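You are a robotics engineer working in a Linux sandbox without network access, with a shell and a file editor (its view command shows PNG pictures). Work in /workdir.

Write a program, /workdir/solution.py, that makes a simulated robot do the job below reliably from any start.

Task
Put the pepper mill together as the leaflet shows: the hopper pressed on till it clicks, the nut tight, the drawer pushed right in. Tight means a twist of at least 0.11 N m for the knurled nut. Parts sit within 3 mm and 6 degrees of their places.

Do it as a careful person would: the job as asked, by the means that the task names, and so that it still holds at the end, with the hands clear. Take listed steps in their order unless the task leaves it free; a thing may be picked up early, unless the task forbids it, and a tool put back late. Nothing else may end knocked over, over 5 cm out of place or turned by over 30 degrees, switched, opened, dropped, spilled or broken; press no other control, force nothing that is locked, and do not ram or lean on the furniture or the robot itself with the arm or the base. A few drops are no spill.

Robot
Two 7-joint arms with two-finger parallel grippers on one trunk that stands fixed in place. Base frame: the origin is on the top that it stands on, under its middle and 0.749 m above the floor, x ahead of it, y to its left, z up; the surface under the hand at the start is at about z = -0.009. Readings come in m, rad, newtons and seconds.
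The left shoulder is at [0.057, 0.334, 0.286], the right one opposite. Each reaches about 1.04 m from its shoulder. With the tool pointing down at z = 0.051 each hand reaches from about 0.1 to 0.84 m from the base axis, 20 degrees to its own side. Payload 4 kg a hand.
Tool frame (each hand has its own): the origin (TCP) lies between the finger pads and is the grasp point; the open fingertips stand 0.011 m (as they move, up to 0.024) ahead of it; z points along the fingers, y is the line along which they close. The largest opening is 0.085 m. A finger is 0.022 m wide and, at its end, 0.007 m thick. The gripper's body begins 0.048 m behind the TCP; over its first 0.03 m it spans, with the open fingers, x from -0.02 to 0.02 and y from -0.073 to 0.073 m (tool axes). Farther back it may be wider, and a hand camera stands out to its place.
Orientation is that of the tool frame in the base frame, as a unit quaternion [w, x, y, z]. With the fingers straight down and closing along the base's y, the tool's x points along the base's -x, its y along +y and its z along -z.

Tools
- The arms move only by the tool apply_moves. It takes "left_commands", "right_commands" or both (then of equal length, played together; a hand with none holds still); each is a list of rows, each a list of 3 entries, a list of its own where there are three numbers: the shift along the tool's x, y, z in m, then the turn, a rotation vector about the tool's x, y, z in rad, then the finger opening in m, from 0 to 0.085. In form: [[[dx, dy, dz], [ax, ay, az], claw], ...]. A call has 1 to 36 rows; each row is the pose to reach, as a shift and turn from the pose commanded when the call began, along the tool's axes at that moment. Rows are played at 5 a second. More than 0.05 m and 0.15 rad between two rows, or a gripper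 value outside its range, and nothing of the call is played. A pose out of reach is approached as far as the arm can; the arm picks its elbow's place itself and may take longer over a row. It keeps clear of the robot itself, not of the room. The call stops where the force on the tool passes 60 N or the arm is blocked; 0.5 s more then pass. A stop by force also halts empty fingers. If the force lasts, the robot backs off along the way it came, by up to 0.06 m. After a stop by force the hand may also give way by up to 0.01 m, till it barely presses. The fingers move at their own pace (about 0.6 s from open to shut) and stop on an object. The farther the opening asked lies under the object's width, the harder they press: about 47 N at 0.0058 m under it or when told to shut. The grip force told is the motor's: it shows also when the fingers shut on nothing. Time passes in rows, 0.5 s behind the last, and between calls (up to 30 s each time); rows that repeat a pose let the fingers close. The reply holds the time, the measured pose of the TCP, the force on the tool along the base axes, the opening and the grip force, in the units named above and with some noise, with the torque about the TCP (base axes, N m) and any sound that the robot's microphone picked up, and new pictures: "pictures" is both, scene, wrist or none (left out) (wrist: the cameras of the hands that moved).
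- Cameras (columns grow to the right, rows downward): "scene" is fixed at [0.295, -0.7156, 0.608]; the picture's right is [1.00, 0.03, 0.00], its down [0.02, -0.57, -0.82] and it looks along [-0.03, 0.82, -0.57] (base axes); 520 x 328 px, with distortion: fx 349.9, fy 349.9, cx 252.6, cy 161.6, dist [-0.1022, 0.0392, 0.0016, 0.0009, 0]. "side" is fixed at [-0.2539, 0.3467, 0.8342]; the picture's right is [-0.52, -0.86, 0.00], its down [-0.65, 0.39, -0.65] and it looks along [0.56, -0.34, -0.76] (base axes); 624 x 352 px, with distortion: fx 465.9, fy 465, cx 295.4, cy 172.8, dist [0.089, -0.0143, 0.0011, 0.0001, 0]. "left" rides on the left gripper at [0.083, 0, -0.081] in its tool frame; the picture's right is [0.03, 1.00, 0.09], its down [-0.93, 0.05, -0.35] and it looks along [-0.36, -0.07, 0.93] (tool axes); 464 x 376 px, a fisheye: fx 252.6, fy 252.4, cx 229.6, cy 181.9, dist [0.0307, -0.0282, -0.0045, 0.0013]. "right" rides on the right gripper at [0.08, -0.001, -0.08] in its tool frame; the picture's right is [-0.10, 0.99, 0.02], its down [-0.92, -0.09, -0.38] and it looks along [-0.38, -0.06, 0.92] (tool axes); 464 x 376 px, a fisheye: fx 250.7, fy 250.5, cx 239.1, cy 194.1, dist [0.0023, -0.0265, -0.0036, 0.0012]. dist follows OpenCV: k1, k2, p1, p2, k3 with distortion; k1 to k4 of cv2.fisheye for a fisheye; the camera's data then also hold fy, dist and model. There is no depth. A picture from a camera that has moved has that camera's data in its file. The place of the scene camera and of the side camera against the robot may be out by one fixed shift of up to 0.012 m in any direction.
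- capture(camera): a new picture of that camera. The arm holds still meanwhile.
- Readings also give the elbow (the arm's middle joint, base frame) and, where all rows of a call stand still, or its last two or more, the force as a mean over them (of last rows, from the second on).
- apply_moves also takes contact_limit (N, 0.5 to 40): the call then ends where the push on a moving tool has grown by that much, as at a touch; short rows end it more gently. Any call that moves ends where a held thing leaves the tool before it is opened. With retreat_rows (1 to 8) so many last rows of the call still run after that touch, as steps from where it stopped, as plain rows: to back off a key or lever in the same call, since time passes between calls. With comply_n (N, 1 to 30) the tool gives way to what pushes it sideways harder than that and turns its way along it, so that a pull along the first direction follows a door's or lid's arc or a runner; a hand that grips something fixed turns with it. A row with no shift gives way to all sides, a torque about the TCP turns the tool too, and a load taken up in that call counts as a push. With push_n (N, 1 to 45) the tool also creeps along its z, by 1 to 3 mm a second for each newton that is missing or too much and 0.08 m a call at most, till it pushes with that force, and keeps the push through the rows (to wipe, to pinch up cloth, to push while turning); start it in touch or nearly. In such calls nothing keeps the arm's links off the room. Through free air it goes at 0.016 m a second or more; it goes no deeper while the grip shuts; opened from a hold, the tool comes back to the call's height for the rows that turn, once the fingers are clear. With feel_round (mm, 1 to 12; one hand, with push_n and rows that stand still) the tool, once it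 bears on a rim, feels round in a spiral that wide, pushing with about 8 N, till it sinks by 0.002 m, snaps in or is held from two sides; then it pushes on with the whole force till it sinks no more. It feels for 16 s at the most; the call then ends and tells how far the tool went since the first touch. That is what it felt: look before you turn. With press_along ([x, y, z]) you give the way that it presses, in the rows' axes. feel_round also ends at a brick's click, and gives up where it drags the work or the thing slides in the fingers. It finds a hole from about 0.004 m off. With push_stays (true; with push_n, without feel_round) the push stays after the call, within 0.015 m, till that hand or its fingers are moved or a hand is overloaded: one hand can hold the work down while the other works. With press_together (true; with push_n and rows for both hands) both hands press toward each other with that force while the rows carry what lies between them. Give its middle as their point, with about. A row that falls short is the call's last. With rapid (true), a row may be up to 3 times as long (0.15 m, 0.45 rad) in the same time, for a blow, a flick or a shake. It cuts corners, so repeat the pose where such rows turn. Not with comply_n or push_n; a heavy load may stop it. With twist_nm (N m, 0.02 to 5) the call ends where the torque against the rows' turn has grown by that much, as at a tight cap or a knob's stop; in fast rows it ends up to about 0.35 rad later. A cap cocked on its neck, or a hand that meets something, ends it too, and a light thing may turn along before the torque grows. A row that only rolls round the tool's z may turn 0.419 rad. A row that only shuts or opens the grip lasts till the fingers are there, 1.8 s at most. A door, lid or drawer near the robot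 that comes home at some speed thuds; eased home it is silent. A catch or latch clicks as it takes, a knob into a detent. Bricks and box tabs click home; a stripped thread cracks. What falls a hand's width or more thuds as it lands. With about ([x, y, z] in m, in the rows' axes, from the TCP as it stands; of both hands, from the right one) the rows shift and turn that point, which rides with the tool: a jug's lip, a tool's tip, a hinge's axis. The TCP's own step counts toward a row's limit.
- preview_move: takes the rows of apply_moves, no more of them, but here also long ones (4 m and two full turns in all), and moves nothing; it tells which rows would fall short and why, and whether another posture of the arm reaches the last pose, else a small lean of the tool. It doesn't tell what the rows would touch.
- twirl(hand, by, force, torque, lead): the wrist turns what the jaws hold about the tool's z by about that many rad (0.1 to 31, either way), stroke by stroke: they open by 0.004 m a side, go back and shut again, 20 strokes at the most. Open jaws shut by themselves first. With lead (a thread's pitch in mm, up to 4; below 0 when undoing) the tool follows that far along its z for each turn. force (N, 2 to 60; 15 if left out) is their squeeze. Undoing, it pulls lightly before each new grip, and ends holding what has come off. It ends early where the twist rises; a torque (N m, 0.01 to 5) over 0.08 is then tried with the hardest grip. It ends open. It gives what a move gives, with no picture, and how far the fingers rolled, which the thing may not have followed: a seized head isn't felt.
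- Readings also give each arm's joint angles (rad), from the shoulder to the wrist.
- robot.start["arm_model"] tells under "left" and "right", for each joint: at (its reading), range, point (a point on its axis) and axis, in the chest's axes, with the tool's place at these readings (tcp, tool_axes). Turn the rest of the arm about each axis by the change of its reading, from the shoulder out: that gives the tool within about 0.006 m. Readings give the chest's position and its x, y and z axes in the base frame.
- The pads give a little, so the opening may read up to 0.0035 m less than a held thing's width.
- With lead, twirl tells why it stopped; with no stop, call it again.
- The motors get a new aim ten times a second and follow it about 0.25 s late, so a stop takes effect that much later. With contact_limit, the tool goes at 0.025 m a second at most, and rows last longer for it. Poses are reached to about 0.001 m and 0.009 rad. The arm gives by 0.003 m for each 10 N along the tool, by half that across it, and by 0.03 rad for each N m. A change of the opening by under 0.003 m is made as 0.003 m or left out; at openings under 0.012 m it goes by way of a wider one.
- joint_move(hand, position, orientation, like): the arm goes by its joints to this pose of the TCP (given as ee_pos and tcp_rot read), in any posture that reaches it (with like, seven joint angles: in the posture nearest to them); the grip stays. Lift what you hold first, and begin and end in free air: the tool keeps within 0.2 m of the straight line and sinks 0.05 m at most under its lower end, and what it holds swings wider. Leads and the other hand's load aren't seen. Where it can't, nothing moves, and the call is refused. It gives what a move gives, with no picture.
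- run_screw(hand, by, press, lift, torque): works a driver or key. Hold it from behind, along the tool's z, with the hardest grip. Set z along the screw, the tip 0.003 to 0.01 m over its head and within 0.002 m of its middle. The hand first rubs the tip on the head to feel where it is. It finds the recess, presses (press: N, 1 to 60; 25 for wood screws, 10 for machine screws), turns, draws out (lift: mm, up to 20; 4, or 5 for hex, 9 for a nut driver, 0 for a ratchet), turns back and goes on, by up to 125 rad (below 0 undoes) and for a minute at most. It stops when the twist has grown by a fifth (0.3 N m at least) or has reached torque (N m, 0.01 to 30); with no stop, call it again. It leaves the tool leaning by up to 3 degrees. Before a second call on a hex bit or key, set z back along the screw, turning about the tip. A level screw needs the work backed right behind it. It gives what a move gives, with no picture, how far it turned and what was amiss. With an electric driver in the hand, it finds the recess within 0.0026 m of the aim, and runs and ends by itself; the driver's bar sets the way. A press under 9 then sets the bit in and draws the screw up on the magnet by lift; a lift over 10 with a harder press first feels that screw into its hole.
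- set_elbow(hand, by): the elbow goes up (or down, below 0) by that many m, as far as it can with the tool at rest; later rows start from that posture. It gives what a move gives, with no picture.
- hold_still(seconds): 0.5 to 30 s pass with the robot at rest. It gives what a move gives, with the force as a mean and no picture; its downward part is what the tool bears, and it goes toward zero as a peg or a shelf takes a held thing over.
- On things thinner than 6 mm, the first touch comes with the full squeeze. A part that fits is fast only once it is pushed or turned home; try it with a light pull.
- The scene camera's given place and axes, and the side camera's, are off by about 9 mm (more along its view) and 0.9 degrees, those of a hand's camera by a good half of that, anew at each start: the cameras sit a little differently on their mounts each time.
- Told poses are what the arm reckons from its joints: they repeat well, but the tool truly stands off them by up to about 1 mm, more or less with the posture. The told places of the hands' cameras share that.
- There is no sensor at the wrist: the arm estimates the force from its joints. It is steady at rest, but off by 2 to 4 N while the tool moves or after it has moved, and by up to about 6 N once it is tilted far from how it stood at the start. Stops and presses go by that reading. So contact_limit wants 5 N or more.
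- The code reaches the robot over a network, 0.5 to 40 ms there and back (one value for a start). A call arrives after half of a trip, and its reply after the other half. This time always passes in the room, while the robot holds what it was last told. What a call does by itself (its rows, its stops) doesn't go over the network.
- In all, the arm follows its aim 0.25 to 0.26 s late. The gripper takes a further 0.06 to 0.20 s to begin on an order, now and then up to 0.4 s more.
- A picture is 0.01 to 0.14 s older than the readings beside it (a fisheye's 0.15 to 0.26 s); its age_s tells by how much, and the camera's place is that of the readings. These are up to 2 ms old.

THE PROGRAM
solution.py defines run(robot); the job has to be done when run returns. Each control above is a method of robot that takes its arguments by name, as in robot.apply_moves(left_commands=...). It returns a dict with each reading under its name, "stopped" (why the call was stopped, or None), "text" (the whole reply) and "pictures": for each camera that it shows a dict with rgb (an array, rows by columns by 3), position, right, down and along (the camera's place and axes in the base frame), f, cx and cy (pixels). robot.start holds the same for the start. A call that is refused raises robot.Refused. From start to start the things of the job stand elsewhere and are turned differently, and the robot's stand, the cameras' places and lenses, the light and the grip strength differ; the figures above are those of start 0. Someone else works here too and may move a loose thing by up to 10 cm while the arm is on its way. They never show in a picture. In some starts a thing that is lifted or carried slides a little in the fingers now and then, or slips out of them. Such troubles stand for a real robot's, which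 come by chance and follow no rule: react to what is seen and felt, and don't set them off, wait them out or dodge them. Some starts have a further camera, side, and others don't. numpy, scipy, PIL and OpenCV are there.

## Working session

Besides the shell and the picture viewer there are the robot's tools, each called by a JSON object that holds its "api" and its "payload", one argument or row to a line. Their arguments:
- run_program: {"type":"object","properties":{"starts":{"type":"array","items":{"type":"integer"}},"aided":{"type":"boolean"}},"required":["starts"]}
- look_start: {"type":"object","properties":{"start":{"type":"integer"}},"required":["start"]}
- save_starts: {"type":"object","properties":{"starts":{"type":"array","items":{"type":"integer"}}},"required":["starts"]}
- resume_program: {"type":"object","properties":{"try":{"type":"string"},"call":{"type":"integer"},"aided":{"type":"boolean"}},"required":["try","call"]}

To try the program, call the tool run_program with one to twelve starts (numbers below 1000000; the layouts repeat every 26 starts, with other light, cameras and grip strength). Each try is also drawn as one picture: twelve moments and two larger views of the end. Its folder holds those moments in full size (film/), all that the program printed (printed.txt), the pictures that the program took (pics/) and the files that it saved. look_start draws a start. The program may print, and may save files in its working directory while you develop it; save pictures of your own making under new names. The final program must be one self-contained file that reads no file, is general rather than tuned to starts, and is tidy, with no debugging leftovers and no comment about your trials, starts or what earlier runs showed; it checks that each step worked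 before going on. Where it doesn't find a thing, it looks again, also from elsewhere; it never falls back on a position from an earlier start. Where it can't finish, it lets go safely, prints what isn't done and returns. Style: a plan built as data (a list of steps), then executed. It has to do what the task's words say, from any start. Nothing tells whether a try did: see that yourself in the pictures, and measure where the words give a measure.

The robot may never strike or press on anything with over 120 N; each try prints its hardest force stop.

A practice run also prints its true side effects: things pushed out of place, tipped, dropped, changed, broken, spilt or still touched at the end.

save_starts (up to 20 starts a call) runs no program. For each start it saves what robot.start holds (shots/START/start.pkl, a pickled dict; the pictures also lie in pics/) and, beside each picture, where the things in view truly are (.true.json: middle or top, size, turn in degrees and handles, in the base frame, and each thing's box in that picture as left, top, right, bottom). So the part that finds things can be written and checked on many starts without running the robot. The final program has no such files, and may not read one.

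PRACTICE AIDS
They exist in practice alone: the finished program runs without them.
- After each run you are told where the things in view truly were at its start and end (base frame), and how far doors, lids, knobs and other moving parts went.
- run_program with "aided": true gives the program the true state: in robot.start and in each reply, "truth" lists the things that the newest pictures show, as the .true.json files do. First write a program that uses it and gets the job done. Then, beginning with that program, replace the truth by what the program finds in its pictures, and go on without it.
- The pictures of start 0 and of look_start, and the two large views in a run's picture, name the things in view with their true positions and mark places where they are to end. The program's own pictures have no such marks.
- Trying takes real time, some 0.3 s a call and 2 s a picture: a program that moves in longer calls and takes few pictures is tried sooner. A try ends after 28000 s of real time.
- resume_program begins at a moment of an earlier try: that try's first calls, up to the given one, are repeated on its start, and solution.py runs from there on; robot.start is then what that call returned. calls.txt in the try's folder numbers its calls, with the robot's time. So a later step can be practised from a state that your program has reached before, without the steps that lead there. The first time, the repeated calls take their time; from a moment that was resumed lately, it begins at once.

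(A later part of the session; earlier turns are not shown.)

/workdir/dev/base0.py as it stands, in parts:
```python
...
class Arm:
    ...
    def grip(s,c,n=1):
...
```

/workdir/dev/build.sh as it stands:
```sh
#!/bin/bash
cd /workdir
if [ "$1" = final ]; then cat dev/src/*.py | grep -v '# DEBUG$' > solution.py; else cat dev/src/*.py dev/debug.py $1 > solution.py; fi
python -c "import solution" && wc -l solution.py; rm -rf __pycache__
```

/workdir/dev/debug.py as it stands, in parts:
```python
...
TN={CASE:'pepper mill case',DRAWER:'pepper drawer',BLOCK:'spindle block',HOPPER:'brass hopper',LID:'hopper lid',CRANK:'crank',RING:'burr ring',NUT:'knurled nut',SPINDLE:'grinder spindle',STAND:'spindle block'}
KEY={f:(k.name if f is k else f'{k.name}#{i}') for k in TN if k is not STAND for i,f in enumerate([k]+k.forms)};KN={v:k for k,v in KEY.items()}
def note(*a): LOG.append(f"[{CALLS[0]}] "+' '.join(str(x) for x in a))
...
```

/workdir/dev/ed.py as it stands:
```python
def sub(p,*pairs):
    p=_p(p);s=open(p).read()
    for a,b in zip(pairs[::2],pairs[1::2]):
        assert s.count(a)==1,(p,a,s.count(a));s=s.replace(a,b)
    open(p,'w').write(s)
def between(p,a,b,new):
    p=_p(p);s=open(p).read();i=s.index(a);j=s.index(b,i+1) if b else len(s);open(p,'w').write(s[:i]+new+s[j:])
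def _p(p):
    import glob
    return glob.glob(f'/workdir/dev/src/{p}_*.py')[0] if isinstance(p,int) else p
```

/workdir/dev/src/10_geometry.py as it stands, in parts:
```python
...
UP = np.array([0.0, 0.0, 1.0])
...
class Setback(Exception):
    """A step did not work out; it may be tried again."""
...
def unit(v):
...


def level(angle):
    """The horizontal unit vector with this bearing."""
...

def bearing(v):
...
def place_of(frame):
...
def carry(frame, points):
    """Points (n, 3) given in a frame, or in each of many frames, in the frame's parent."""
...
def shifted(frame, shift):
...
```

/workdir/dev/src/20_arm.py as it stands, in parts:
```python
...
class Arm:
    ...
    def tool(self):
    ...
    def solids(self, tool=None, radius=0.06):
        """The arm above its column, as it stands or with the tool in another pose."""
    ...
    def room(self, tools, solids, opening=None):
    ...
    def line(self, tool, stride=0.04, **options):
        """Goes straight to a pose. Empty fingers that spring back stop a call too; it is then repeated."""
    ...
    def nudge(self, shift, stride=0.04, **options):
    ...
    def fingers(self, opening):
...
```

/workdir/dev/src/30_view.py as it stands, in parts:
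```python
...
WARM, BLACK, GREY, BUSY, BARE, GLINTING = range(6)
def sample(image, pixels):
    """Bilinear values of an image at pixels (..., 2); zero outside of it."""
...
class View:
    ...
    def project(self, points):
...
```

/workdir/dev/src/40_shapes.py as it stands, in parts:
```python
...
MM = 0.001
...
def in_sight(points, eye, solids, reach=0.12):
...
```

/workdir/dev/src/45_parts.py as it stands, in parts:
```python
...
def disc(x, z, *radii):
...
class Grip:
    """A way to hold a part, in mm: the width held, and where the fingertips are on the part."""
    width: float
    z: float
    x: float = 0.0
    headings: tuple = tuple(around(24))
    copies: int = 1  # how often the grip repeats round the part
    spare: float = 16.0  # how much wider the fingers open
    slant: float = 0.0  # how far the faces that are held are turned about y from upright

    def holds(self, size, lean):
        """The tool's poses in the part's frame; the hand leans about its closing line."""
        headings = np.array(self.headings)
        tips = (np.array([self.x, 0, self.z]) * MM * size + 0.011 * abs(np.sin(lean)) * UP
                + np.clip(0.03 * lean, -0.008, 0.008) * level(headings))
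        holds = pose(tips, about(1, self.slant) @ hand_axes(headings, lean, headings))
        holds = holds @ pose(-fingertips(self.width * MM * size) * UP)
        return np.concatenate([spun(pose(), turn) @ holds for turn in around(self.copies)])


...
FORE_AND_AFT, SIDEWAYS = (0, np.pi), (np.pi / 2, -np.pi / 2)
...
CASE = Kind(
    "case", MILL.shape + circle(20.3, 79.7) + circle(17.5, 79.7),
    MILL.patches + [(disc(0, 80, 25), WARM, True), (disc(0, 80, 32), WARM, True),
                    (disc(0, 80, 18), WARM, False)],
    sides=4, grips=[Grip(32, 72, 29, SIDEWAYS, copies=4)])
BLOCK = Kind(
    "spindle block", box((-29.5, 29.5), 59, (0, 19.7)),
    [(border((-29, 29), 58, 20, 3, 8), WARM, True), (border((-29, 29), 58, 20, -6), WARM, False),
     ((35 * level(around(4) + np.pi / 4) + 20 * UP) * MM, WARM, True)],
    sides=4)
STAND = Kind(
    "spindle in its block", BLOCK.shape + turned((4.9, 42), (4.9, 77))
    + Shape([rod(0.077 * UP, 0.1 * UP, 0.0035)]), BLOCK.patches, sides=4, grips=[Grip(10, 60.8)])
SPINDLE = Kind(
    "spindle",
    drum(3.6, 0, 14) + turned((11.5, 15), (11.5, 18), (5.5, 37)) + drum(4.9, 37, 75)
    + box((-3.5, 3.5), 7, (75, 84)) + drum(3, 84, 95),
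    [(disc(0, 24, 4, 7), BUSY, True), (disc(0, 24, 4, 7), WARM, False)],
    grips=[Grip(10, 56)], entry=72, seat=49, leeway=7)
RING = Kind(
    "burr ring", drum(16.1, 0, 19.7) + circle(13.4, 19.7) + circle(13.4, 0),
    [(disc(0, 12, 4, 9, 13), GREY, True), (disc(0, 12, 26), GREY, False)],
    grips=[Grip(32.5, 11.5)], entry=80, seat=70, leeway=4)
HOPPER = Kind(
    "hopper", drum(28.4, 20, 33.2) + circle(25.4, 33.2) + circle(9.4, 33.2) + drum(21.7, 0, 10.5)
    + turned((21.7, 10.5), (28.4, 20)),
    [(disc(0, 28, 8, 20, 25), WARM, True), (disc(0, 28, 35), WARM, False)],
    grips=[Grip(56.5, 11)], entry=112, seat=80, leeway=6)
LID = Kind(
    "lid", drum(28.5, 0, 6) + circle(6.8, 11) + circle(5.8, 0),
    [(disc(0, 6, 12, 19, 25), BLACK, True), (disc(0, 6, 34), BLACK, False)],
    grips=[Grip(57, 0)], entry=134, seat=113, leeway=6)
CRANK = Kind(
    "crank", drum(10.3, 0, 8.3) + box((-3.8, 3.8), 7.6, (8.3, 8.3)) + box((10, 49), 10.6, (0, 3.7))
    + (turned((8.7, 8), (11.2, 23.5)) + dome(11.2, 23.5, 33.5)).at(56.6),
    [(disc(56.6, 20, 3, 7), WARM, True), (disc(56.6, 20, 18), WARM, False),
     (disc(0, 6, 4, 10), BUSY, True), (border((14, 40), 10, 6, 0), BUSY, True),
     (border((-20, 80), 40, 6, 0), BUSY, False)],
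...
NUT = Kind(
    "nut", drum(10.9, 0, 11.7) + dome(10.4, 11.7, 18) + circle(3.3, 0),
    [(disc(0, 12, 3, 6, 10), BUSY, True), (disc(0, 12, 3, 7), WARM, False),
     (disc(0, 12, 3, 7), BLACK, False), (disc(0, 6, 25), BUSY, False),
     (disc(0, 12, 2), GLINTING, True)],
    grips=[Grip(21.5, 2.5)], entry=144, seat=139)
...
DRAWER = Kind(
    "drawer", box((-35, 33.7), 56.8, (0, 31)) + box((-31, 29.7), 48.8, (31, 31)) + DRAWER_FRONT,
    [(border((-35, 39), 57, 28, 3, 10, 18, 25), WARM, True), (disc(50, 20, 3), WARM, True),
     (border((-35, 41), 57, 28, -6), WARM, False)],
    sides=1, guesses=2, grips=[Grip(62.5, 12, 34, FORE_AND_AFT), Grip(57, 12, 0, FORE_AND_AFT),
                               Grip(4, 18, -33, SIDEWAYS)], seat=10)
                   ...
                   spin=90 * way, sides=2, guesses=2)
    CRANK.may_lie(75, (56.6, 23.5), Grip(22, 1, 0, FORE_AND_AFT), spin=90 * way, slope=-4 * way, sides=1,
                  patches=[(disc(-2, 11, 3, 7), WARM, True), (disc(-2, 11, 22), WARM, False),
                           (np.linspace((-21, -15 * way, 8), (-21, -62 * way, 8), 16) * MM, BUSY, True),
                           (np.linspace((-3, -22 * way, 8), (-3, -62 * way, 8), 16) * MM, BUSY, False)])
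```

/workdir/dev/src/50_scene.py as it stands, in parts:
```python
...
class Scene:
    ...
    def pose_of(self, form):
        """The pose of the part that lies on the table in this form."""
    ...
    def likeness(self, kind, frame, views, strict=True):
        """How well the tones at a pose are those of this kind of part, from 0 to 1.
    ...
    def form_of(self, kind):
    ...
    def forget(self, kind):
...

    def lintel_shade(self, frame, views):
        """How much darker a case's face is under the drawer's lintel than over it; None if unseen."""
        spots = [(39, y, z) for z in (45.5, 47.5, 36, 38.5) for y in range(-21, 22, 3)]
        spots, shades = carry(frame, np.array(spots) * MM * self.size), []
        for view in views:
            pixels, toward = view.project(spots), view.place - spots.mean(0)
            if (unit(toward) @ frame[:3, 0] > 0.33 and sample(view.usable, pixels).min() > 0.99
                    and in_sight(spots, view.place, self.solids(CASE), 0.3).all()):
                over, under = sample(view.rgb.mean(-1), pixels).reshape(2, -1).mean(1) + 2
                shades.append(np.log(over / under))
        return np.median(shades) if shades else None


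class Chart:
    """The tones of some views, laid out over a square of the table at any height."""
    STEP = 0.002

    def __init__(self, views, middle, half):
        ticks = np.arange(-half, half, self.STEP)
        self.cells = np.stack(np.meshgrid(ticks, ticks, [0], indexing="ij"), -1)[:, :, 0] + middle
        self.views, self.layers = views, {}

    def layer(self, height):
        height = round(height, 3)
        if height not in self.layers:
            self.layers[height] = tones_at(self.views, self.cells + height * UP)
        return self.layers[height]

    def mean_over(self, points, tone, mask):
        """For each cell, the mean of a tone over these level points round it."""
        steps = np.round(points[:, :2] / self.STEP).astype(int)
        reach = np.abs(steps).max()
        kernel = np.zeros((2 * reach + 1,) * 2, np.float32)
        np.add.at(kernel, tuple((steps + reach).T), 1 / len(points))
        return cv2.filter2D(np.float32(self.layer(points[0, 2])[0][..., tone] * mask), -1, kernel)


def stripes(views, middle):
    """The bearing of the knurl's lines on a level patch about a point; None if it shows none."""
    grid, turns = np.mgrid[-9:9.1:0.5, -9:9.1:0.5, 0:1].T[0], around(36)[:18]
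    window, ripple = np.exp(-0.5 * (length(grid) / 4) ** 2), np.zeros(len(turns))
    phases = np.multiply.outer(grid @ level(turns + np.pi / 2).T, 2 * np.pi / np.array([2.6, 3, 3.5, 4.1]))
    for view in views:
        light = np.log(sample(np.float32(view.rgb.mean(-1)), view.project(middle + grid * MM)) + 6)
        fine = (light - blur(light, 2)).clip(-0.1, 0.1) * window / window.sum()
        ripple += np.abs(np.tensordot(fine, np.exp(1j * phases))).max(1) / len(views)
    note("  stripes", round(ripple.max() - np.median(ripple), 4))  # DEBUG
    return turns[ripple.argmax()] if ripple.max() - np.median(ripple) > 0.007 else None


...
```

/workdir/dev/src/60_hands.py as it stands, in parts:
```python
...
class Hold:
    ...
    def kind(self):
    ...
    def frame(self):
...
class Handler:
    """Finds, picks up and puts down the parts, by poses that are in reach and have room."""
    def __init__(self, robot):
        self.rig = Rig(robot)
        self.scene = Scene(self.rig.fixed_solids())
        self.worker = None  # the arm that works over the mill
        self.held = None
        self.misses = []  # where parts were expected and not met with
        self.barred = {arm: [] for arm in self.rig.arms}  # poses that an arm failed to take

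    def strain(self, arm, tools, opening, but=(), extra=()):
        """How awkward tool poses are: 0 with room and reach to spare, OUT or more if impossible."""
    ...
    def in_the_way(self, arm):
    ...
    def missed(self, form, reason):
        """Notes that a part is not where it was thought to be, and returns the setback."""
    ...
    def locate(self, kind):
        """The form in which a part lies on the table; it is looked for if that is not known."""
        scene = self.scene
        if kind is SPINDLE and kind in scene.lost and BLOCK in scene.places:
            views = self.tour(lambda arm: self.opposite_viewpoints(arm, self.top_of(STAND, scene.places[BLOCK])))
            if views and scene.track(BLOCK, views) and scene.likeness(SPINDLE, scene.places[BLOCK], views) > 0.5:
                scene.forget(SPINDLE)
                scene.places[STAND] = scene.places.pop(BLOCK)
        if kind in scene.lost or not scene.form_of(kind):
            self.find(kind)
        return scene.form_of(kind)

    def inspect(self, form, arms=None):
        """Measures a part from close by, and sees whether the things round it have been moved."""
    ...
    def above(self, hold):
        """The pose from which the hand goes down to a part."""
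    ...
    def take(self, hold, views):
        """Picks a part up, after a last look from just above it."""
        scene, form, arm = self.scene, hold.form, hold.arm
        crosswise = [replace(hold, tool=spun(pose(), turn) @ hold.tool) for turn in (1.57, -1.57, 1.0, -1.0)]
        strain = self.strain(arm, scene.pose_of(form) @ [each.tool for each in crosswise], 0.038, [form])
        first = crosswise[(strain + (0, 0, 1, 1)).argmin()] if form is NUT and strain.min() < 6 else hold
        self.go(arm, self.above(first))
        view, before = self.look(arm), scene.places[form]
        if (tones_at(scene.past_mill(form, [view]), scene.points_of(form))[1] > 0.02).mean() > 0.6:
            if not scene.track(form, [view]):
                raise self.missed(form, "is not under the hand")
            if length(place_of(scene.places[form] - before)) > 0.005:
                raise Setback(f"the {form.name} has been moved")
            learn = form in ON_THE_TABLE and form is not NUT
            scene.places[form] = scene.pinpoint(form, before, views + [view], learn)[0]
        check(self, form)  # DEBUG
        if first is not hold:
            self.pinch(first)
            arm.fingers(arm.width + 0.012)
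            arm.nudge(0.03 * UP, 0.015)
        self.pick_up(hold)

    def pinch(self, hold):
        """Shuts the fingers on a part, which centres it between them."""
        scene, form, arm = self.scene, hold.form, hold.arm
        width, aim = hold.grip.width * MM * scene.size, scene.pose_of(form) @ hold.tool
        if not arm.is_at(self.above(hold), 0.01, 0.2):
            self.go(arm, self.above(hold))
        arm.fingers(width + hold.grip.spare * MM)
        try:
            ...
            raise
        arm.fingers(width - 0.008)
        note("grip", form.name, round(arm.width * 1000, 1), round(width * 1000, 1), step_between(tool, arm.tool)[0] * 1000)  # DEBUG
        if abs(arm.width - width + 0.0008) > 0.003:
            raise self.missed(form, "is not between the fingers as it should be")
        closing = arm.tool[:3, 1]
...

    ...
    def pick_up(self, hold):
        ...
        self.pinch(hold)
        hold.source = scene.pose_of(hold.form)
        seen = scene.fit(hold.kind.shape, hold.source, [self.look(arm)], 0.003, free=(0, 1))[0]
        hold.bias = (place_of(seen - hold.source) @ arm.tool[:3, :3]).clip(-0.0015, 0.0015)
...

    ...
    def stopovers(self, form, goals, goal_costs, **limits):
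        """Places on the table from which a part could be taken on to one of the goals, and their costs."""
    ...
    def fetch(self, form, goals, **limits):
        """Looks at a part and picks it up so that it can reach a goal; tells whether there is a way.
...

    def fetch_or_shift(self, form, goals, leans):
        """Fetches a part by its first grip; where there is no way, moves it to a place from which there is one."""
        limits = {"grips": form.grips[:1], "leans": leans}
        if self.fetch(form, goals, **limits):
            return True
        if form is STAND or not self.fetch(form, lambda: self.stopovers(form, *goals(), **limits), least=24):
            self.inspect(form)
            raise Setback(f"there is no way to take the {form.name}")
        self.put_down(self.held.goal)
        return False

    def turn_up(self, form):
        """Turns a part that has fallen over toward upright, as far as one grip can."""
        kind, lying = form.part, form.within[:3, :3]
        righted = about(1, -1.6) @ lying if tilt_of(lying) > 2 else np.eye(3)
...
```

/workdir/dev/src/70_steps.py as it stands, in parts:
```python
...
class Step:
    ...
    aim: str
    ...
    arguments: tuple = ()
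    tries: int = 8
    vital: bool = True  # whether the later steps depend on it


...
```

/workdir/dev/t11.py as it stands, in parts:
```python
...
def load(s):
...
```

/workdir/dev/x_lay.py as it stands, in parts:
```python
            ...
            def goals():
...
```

```bash
cd /workdir && cat > /tmp/e.py <<'E'
exec(open('/workdir/dev/ed.py').read())
between(50,'    def lintel_shade','\n\nclass Chart','''    def lintel_shade(self, frame, views):
        """How much darker a case's face is under the drawer's lintel than over it; None if unseen."""
        spots = [(39, y, z) for z in (45.5, 47.5, 36, 38.5) for y in range(-21, 22, 3)]
        spots = carry(frame, np.array(spots) * MM * self.size)
        return shade(*np.split(spots, 2), [
            view for view in views if unit(view.place - spots.mean(0)) @ frame[:3, 0] > 0.33
            and in_sight(spots, view.place, self.solids(CASE), 0.3).all()])

    def spindle_in_block(self, views):
        """Whether the spindle's dark cone shows on the block."""
        top, cone = (carry(self.places[BLOCK], disc(0, 21, radius) * self.size) for radius in (23, 8))
        return (shade(top, cone, views) or 0) > 0.22
''')
sub(50,'''def stripes(views, middle):''','''def shade(light, dark, views):
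    """How much darker some points show than others; None if no view shows them all."""
    shades = []
    for view in views:
        pixels = view.project(light), view.project(dark)
        if sample(view.usable, np.vstack(pixels)).min() > 0.99:
            first, second = (sample(view.rgb.mean(-1), each).mean() + 2 for each in pixels)
            shades.append(np.log(first / second))
    return np.median(shades) if shades else None


def stripes(views, middle):''')
sub(45,'''    [(disc(0, 24, 4, 7), BUSY, True), (disc(0, 24, 4, 7), WARM, False)],
''','''    [(disc(0, 20, 8), GREY, True)],
''','grips=[Grip(10, 60.8)]','grips=[Grip(10, 60.8, spare=28)]',
'''    slant: float = 0.0''','''    slack: float = 3.0  # how far the width that is met with may differ
    y: float = 0.0
    slant: float = 0.0''','np.array([self.x, 0, self.z])','np.array([self.x, self.y, self.z])',
'''Grip(22, 1, 0, FORE_AND_AFT), spin=90 * way, slope=-4 * way, sides=1,
''','''Grip(22, 1, 0, FORE_AND_AFT),
                  Grip(12, 1, -19, SIDEWAYS, spare=26, slack=10, y=-56 * way),
                  spin=90 * way, slope=-4 * way, sides=1,
''')
sub(60,'''scene.likeness(SPINDLE, scene.places[BLOCK], views) > 0.5:
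                scene.forget(SPINDLE)
''','''scene.spindle_in_block(views):
                self.unsteady.append(STAND)
                scene.forget(SPINDLE)
''','''        self.barred = {''','''        self.unsteady = [NUT]  # the forms that are pinched crosswise first, to centre them
        self.fumbles = 0  # the tries in a row that have not picked a part up
        self.barred = {''',
'''        strain = self.strain(arm, scene.pose_of(form) @ [each.tool for each in crosswise], 0.038, [form])
        first = crosswise[(strain + (0, 0, 1, 1)).argmin()] if form is NUT and strain.min() < 6 else hold
''','''        strain = self.strain(arm, scene.pose_of(form) @ [each.tool for each in crosswise], 0.038, [form])
        twice = form in self.unsteady and strain.min() < 6
        first = crosswise[(strain + (0, 0, 1, 1)).argmin()] if twice else hold
''','''            arm.fingers(arm.width + 0.012)
            arm.nudge(0.03 * UP, 0.015)
''','''            arm.fingers(arm.width + hold.grip.spare * MM)
            arm.line(self.above(first), 0.015)
''','> 0.003:\n            raise self.missed(form, "is not between','> hold.grip.slack * MM:\n            raise self.missed(form, "is not between',
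'''        arm.fingers(width - 0.008)
''','''        arm.fingers(width - hold.grip.slack * MM - 0.005)
''',
'''        hold.source = scene.pose_of(hold.form)
''','''        hold.source, self.fumbles = scene.pose_of(hold.form), 0
''')
between(60,'    def fetch_or_shift','            self.inspect(form)\n            raise Setback(f"there is no way','''    def fetch_or_shift(self, form, goals, leans):
        """Fetches a part by its first grip, and tells whether it has.

        Where there is no way, or that grip keeps failing, the part is moved to a better place instead.
        """
        limits, grips = {"grips": form.grips[:1], "leans": leans}, form.grips
        self.fumbles += 1
        if self.fumbles > 3 and self.fumbles % 2 == 0 and len(grips) > 1:
            grips = grips[1:]
        elif self.fetch(form, goals, **limits):
            return True
        if form is STAND or not self.fetch(form, lambda: self.stopovers(form, *goals(), **limits),
                                           grips=grips, least=24):
''')
sub(70,'    tries: int = 8\n','    tries: int = 12\n')
E
python /tmp/e.py
cat > dev/x_drop.py <<'E'
DROP={'p':0.85,'kinds':[SPINDLE,SPINDLE,RING,HOPPER,LID,CRANK,NUT,DRAWER],'rng':None,'nf':0}
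_pick=Handler.pick_up
def _pick_up(self,hold):
    _pick(self,hold)
    if DROP['rng'] is None: DROP['rng']=np.random.default_rng(int(abs(self.scene.gauge[0])*1e9))
    r=DROP['rng']
    if hold.kind in DROP['kinds']:
        DROP['kinds'].remove(hold.kind)
        if r.random()<DROP['p']:
            arm=hold.arm;claw=arm.claw;h=r.uniform(0.05,0.15)
            while h>0 and arm.room(shifted(arm.tool,h*UP),self.in_the_way(arm))<0: h-=0.02
            arm.nudge(h*UP,0.03)
            side=0.05*level(bearing(place_of(self.scene.places[CASE]-arm.tool)))
            if (hold.kind is SPINDLE and SPINDLE not in DROP['kinds'] or r.random()<0.2) and arm.room(shifted(arm.tool,side),self.in_the_way(arm))>0.01: arm.nudge(side,0.03)
            arm.load=arm.load[:0];arm.fingers(arm.width+0.008);arm.fingers(claw)
            note('DROP',hold.kind.name,arm.tool[:3,3])
            raise Setback('test drop')
Handler.pick_up=_pick_up
_find=Handler.find
def _find2(self,kind):
    try: _find(self,kind);DROP['nf']=0
    except Setback:
        DROP['nf']+=1
        if DROP['nf']>1: raise RuntimeError('give up')
        raise
    f=self.scene.form_of(kind);t=TRUTH.get(TN[kind])
    if t: note('FOUND',KEY[f],self.scene.places[f][:2,3],'truth',t['centre'],t['tilt'])
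Handler.find=_find2
_print=print
def print(*a):
    if 'test drop' not in str(a): _print(*a)
E
dev/build.sh dev/x_drop.py; python - <<'E'
import pickle
s=pickle.load(open('/workdir/shots/7/start.pkl','rb'))
print({k:v['position'] for k,v in s['pictures'].items()})
E
```

```text
2346 solution.py
{'scene': array([ 0.9221, -0.598 ,  1.0525]), 'right': array([ 0.3713, -0.4361,  0.4384]), 'left': array([0.3701, 0.0853, 0.3412]), 'side': array([-0.1138,  0.108 ,  1.0302])}
```

View /workdir/runs/039_start33/film.png

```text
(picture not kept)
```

```bash
cd /workdir && ls dev dev/src runs | head -100 && wc -l dev/src/* && cat dev/build.sh && cat dev/x_drop.py
```

```text
dev:
base0.py
base1.py
build.sh
camu.py
collect.py
dat.py
debug.py
e1.py
e10.py
e11.py
e12.py
e13.py
e14.py
e2.py
e3.py
e4.py
e5.py
e6.py
e7.py
e8.py
e9.py
ed.py
handfit.py
kp.py
lay.py
lg.sh
mont.py
nuts.py
off.py
par.sh
resume.sh
showdata.py
src
t1.py
t10.py
t11.py
t2.py
t3.py
t4.py
t5.py
t6.py
t7.py
t8.py
t9.py
tab.py
x_drop.py
x_lay.py

dev/src:
10_geometry.py
20_arm.py
30_view.py
40_shapes.py
45_parts.py
50_scene.py
60_hands.py
70_steps.py

runs:
002_start1
004_start0
005_start0
006_start9
007_start9
008_start9
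009_start9
010_start9
011_start9
012_start9
013_start9
014_start9
015_start9
016_start9
017_start9
018_start0
018_start14
019_start0
019_start14
020_start1
020_start10
020_start11
020_start12
020_start2
020_start3
020_start4
020_start5
020_start6
020_start7
020_start8
020_start9
021_start13
021_start15
021_start16
021_start17
021_start18
021_start19
021_start20
021_start21
021_start22
   152 dev/src/10_geometry.py
   274 dev/src/20_arm.py
   198 dev/src/30_view.py
    82 dev/src/40_shapes.py
   167 dev/src/45_parts.py
   378 dev/src/50_scene.py
   474 dev/src/60_hands.py
   541 dev/src/70_steps.py
  2266 total
#!/bin/bash
cd /workdir
if [ "$1" = final ]; then cat dev/src/*.py | grep -v '# DEBUG$' > solution.py; else cat dev/src/*.py dev/debug.py $1 > solution.py; fi
python -c "import solution" && wc -l solution.py; rm -rf __pycache__
DROP={'p':0.85,'kinds':[SPINDLE,SPINDLE,RING,HOPPER,LID,CRANK,NUT,DRAWER],'rng':None,'nf':0}
_pick=Handler.pick_up
def _pick_up(self,hold):
    _pick(self,hold)
    if DROP['rng'] is None: DROP['rng']=np.random.default_rng(int(abs(self.scene.gauge[0])*1e9))
    r=DROP['rng']
    if hold.kind in DROP['kinds']:
        DROP['kinds'].remove(hold.kind)
        if r.random()<DROP['p']:
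            arm=hold.arm;claw=arm.claw;h=r.uniform(0.05,0.15)
            while h>0 and arm.room(shifted(arm.tool,h*UP),self.in_the_way(arm))<0: h-=0.02
            arm.nudge(h*UP,0.03)
            side=0.05*level(bearing(place_of(self.scene.places[CASE]-arm.tool)))
            if (hold.kind is SPINDLE and SPINDLE not in DROP['kinds'] or r.random()<0.2) and arm.room(shifted(arm.tool,side),self.in_the_way(arm))>0.01: arm.nudge(side,0.03)
            arm.load=arm.load[:0];arm.fingers(arm.width+0.008);arm.fingers(claw)
            note('DROP',hold.kind.name,arm.tool[:3,3])
            raise Setback('test drop')
Handler.pick_up=_pick_up
_find=Handler.find
def _find2(self,kind):
    try: _find(self,kind);DROP['nf']=0
    except Setback:
        DROP['nf']+=1
        if DROP['nf']>1: raise RuntimeError('give up')
        raise
    f=self.scene.form_of(kind);t=TRUTH.get(TN[kind])
    if t: note('FOUND',KEY[f],self.scene.places[f][:2,3],'truth',t['centre'],t['tilt'])
Handler.find=_find2
_print=print
def print(*a):
    if 'test drop' not in str(a): _print(*a)
```

{"api": "run_program", "payload": {
  "starts": [33,34,35,36],
  "aided": true
}}

```text
start 33: the program crashed; ended at 434 s after 259 calls; force stops 0; side effects: none; picture: runs/040_start33/film.png
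truly, at the start (base frame, m): pepper mill case middle [0.303, -0.189, 0.03], turned 21.0 degrees; grinder spindle middle [0.16, -0.107, 0.042], turned -9.0 degrees; burr ring middle [0.091, 0.035, 0.0], turned -88.0 degrees; hopper lid middle [0.3, -0.048, -0.005], turned 126.0 degrees; crank middle [0.086, -0.215, 0.007], turned 22.0 degrees; pepper drawer middle [0.176, -0.002, 0.008], turned 47.0 degrees; brass hopper middle [0.233, 0.214, 0.007], turned 142.0 degrees; knurled nut middle [0.107, 0.183, -0.001], turned 128.0 degrees; pillar candle middle [0.337, -0.393, 0.023], turned -53.0 degrees; wide pane middle [0.221, -0.468, 0.055], turned 3.0 degrees; pepper mill leaflet middle [0.505, -0.114, 0.116], turned -81.0 degrees; wide pane middle [0.223, -0.512, 0.055], turned 3.0 degrees; narrow pane middle [0.226, -0.556, 0.055], turned 3.0 degrees; brass finial middle [0.247, -0.327, 0.0], turned -64.0 degrees; brass finial middle [0.219, -0.414, 0.0], turned -87.0 degrees; narrow pane middle [0.228, -0.6, 0.055], turned 3.0 degrees
truly, at the end (base frame, m): pepper mill case middle [0.303, -0.189, 0.03], turned 21.0 degrees; grinder spindle middle [0.291, -0.119, -0.001], turned -74.0 degrees; burr ring middle [0.091, 0.035, 0.0], turned -88.0 degrees; hopper lid middle [0.3, -0.048, -0.005], turned 126.0 degrees; crank middle [0.086, -0.215, 0.007], turned 22.0 degrees; pepper drawer middle [0.176, -0.002, 0.008], turned 47.0 degrees; brass hopper middle [0.233, 0.214, 0.007], turned 142.0 degrees; knurled nut middle [0.107, 0.183, -0.001], turned 128.0 degrees
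the spindle in the case: there is no way to take the spindle
the spindle in the case: there is no way to take the spindle
the spindle in the case: there is no way to take the spindle
the spindle in the case: there is no way to take the spindle
the spindle in the case: there is no way to take the spindle
the spindle in the case: there is no way to take the spindle
the spindle in the case: there is no way to take the spindle
the spindle in the case: there is no way to take the spindle
the spindle in the case: there is no way to take the spindle
the spindle in the case: there is no way to take the spindle
the spindle in the case: there is no way to take the spindle
Not done: the spindle in the case; the burr ring in the case; the hopper on the case; the hopper clicked home; the lid on the hopper; the crank on the spindle's square; the nut on the thread; the nut tight; the crank pointing as on the leaflet; the drawer in its opening; the drawer right in
Traceback (most recent call last):
  File "solution.py", line 2315, in run
    note('cpu',time.process_time()-t);open('log.txt','w').write('\n'.join(LOG)+'\n');pickle.dump(KEPT,open('kept.pkl','wb'));pickle.dump(STATES,open('states.pkl','wb'))
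                                                                                                                             ~~~~~~~~~~~^^^^^^^^^^^^^^^^^^^^^^^^^^^^^^^^
_pickle.PicklingError: Can't pickle <class '<run_path>.Kind'>: import of module '<run_path>' failed

start 34: the program crashed; ended at 1007 s after 604 calls; force stops 0; side effects: mill spindle was dropped, not set down; picture: runs/040_start34/film.png
truly, at the start (base frame, m): pepper mill case middle [0.138, 0.205, 0.036], turned -150.0 degrees; grinder spindle middle [0.154, 0.034, 0.048], turned -30.0 degrees; burr ring middle [0.24, 0.28, 0.007], turned -4.0 degrees; hopper lid middle [0.252, -0.078, 0.003], turned -114.0 degrees; crank middle [0.367, -0.004, 0.014], turned -82.0 degrees; pepper drawer middle [0.328, 0.132, 0.015], turned -162.0 degrees; brass hopper middle [0.237, 0.443, 0.014], turned -161.0 degrees; knurled nut middle [0.289, 0.37, 0.006], turned 53.0 degrees; pepper mill leaflet middle [0.557, 0.108, 0.124], turned -97.0 degrees; spindle block middle [0.154, 0.034, 0.007], turned -104.0 degrees; brass finial middle [0.234, -0.211, 0.008], turned -87.0 degrees
truly, at the end (base frame, m): pepper mill case middle [0.352, -0.173, 0.036], turned 76.0 degrees; grinder spindle middle [0.187, -0.002, 0.044], turned -49.0 degrees; burr ring middle [0.24, 0.28, 0.007], turned -4.0 degrees; hopper lid middle [0.252, -0.078, 0.003], turned -114.0 degrees; crank middle [0.367, -0.004, 0.014], turned -82.0 degrees; pepper drawer middle [0.328, 0.132, 0.015], turned -162.0 degrees; brass hopper middle [0.237, 0.443, 0.014], turned -161.0 degrees; knurled nut middle [0.289, 0.37, 0.006], turned 53.0 degrees; spindle block middle [0.154, 0.034, 0.007], turned -104.0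 degrees; brass finial middle [0.234, -0.211, 0.008], turned -87.0 degrees; brass finial middle [0.155, -0.228, 0.008], turned -88.0 degrees; brass finial middle [0.262, -0.273, 0.008], turned -46.0 degrees; brass finial middle [0.154, -0.289, 0.008], turned -94.0 degrees; pillar candle middle [0.314, -0.309, 0.028], turned -63.0 degrees; wide pane middle [0.199, -0.347, 0.062], turned -4.0 degrees; wide pane middle [0.195, -0.391, 0.062], turned -4.0 degrees
the spindle in the case: the spindle was not found
CRASH ['  File "solution.py", line 1465, in locate', '  File "solution.py", line 2339, in _find2']
Traceback (most recent call last):
  File "solution.py", line 2315, in run
    note('cpu',time.process_time()-t);open('log.txt','w').write('\n'.join(LOG)+'\n');pickle.dump(KEPT,open('kept.pkl','wb'));pickle.dump(STATES,open('states.pkl','wb'))
                                                                                                                             ~~~~~~~~~~~^^^^^^^^^^^^^^^^^^^^^^^^^^^^^^^^
_pickle.PicklingError: Can't pickle <class '<run_path>.Kind'>: import of module '<run_path>' failed

start 35: the program crashed; ended at 546 s after 336 calls; force stops 0; side effects: mill spindle was dropped, not set down; picture: runs/040_start35/film.png
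truly, at the start (base frame, m): pepper mill case middle [0.347, -0.052, 0.034], turned 20.0 degrees; grinder spindle middle [0.524, -0.046, 0.046], turned -134.0 degrees; burr ring middle [0.216, -0.021, 0.004], turned 103.0 degrees; hopper lid middle [0.465, -0.232, -0.001], turned -54.0 degrees; crank middle [0.362, -0.203, 0.01], turned 66.0 degrees; pepper drawer middle [0.241, -0.109, 0.012], turned 117.0 degrees; brass hopper middle [0.117, -0.15, 0.01], turned -109.0 degrees; knurled nut middle [0.248, 0.028, 0.003], turned -104.0 degrees; pepper mill leaflet middle [0.431, 0.21, 0.135], turned -6.0 degrees; spindle block middle [0.524, -0.046, 0.004], turned -11.0 degrees; brass finial middle [0.612, -0.048, 0.004], turned 52.0 degrees; pillar candle middle [0.723, 0.038, 0.024], turned 23.0 degrees; brass finial middle [0.646, -0.081, 0.004], turned 17.0 degrees; wide pane middle [0.77, -0.049, 0.056], turned 92.0 degrees; brass finial middle [0.698, -0.054, 0.004], turned -1.0 degrees; wide pane middle [0.812, -0.048, 0.056], turned 92.0 degrees
truly, at the end (base frame, m): pepper mill case middle [0.346, -0.052, 0.034], turned 20.0 degrees; grinder spindle middle [0.408, -0.014, 0.006], turned -123.0 degrees; burr ring middle [0.216, -0.021, 0.004], turned 103.0 degrees; hopper lid middle [0.465, -0.232, -0.001], turned -54.0 degrees; crank middle [0.362, -0.203, 0.01], turned 66.0 degrees; pepper drawer middle [0.241, -0.109, 0.012], turned 117.0 degrees; brass hopper middle [0.117, -0.15, 0.01], turned -109.0 degrees; knurled nut middle [0.248, 0.028, 0.003], turned -104.0 degrees
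the spindle in the case: there is no way to take the spindle
the spindle in the case: there is no way to take the spindle
the spindle in the case: there is no way to take the spindle
the spindle in the case: there is no way to take the spindle
the spindle in the case: there is no way to take the spindle
the spindle in the case: there is no way to take the spindle
the spindle in the case: there is no way to take the spindle
the spindle in the case: there is no way to take the spindle
the spindle in the case: there is no way to take the spindle
the spindle in the case: there is no way to take the spindle
Not done: the spindle in the case; the burr ring in the case; the hopper on the case; the hopper clicked home; the lid on the hopper; the crank on the spindle's square; the nut on the thread; the nut tight; the crank pointing as on the leaflet; the drawer in its opening; the drawer right in
Traceback (most recent call last):
  File "solution.py", line 2315, in run
    note('cpu',time.process_time()-t);open('log.txt','w').write('\n'.join(LOG)+'\n');pickle.dump(KEPT,open('kept.pkl','wb'));pickle.dump(STATES,open('states.pkl','wb'))
                                                                                                                             ~~~~~~~~~~~^^^^^^^^^^^^^^^^^^^^^^^^^^^^^^^^
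_pickle.PicklingError: Can't pickle <class '<run_path>.Kind'>: import of module '<run_path>' failed

start 36: the program crashed; ended at 913 s after 504 calls; force stops 0; side effects: mill spindle was dropped, not set down; picture: runs/040_start36/film.png
truly, at the start (base frame, m): pepper mill case middle [0.306, -0.11, 0.029], turned -93.0 degrees; grinder spindle middle [0.521, -0.011, 0.041], turned -106.0 degrees; burr ring middle [0.421, -0.205, 0.0], turned -16.0 degrees; hopper lid middle [0.444, -0.021, -0.004], turned -139.0 degrees; crank middle [0.504, 0.091, 0.007], turned 116.0 degrees; pepper drawer middle [0.234, 0.049, 0.008], turned 37.0 degrees; brass hopper middle [0.174, -0.32, 0.007], turned -170.0 degrees; knurled nut middle [0.233, -0.202, -0.001], turned -137.0 degrees; pepper mill leaflet middle [0.462, 0.262, 0.129], turned 9.0 degrees; spindle block middle [0.521, -0.011, 0.0], turned -11.0 degrees; pillar candle middle [0.707, 0.025, 0.024], turned -36.0 degrees; brass finial middle [0.681, -0.035, 0.0], turned 40.0 degrees
truly, at the end (base frame, m): pepper mill case middle [0.304, -0.102, 0.029], turned -90.0 degrees; grinder spindle middle [0.38, -0.134, -0.001], turned 61.0 degrees; burr ring middle [0.421, -0.205, 0.0], turned -16.0 degrees; hopper lid middle [0.444, -0.021, -0.004], turned -139.0 degrees; crank middle [0.504, 0.091, 0.007], turned 116.0 degrees; pepper drawer middle [0.234, 0.049, 0.008], turned 37.0 degrees; brass hopper middle [0.174, -0.32, 0.007], turned -170.0 degrees; knurled nut middle [0.233, -0.202, -0.001], turned -137.0 degrees
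the spindle in the case: the right hand did not get to its place
the spindle in the case: there is no way to take the spindle
the spindle in the case: there is no way to take the spindle
the spindle in the case: there is no way to take the spindle
the spindle in the case: there is no way to take the spindle
the spindle in the case: the right hand did not get to its place
the spindle in the case: there is no way to take the spindle
the spindle in the case: there is no way to take the spindle
the spindle in the case: the right hand did not get to its place
the spindle in the case: there is no way to take the spindle
Not done: the spindle in the case; the burr ring in the case; the hopper on the case; the hopper clicked home; the lid on the hopper; the crank on the spindle's square; the nut on the thread; the nut tight; the crank pointing as on the leaflet; the drawer in its opening; the drawer right in
Traceback (most recent call last):
  File "solution.py", line 2315, in run
    note('cpu',time.process_time()-t);open('log.txt','w').write('\n'.join(LOG)+'\n');pickle.dump(KEPT,open('kept.pkl','wb'));pickle.dump(STATES,open('states.pkl','wb'))
                                                                                                                             ~~~~~~~~~~~^^^^^^^^^^^^^^^^^^^^^^^^^^^^^^^^
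_pickle.PicklingError: Can't pickle <class '<run_path>.Kind'>: import of module '<run_path>' failed
```

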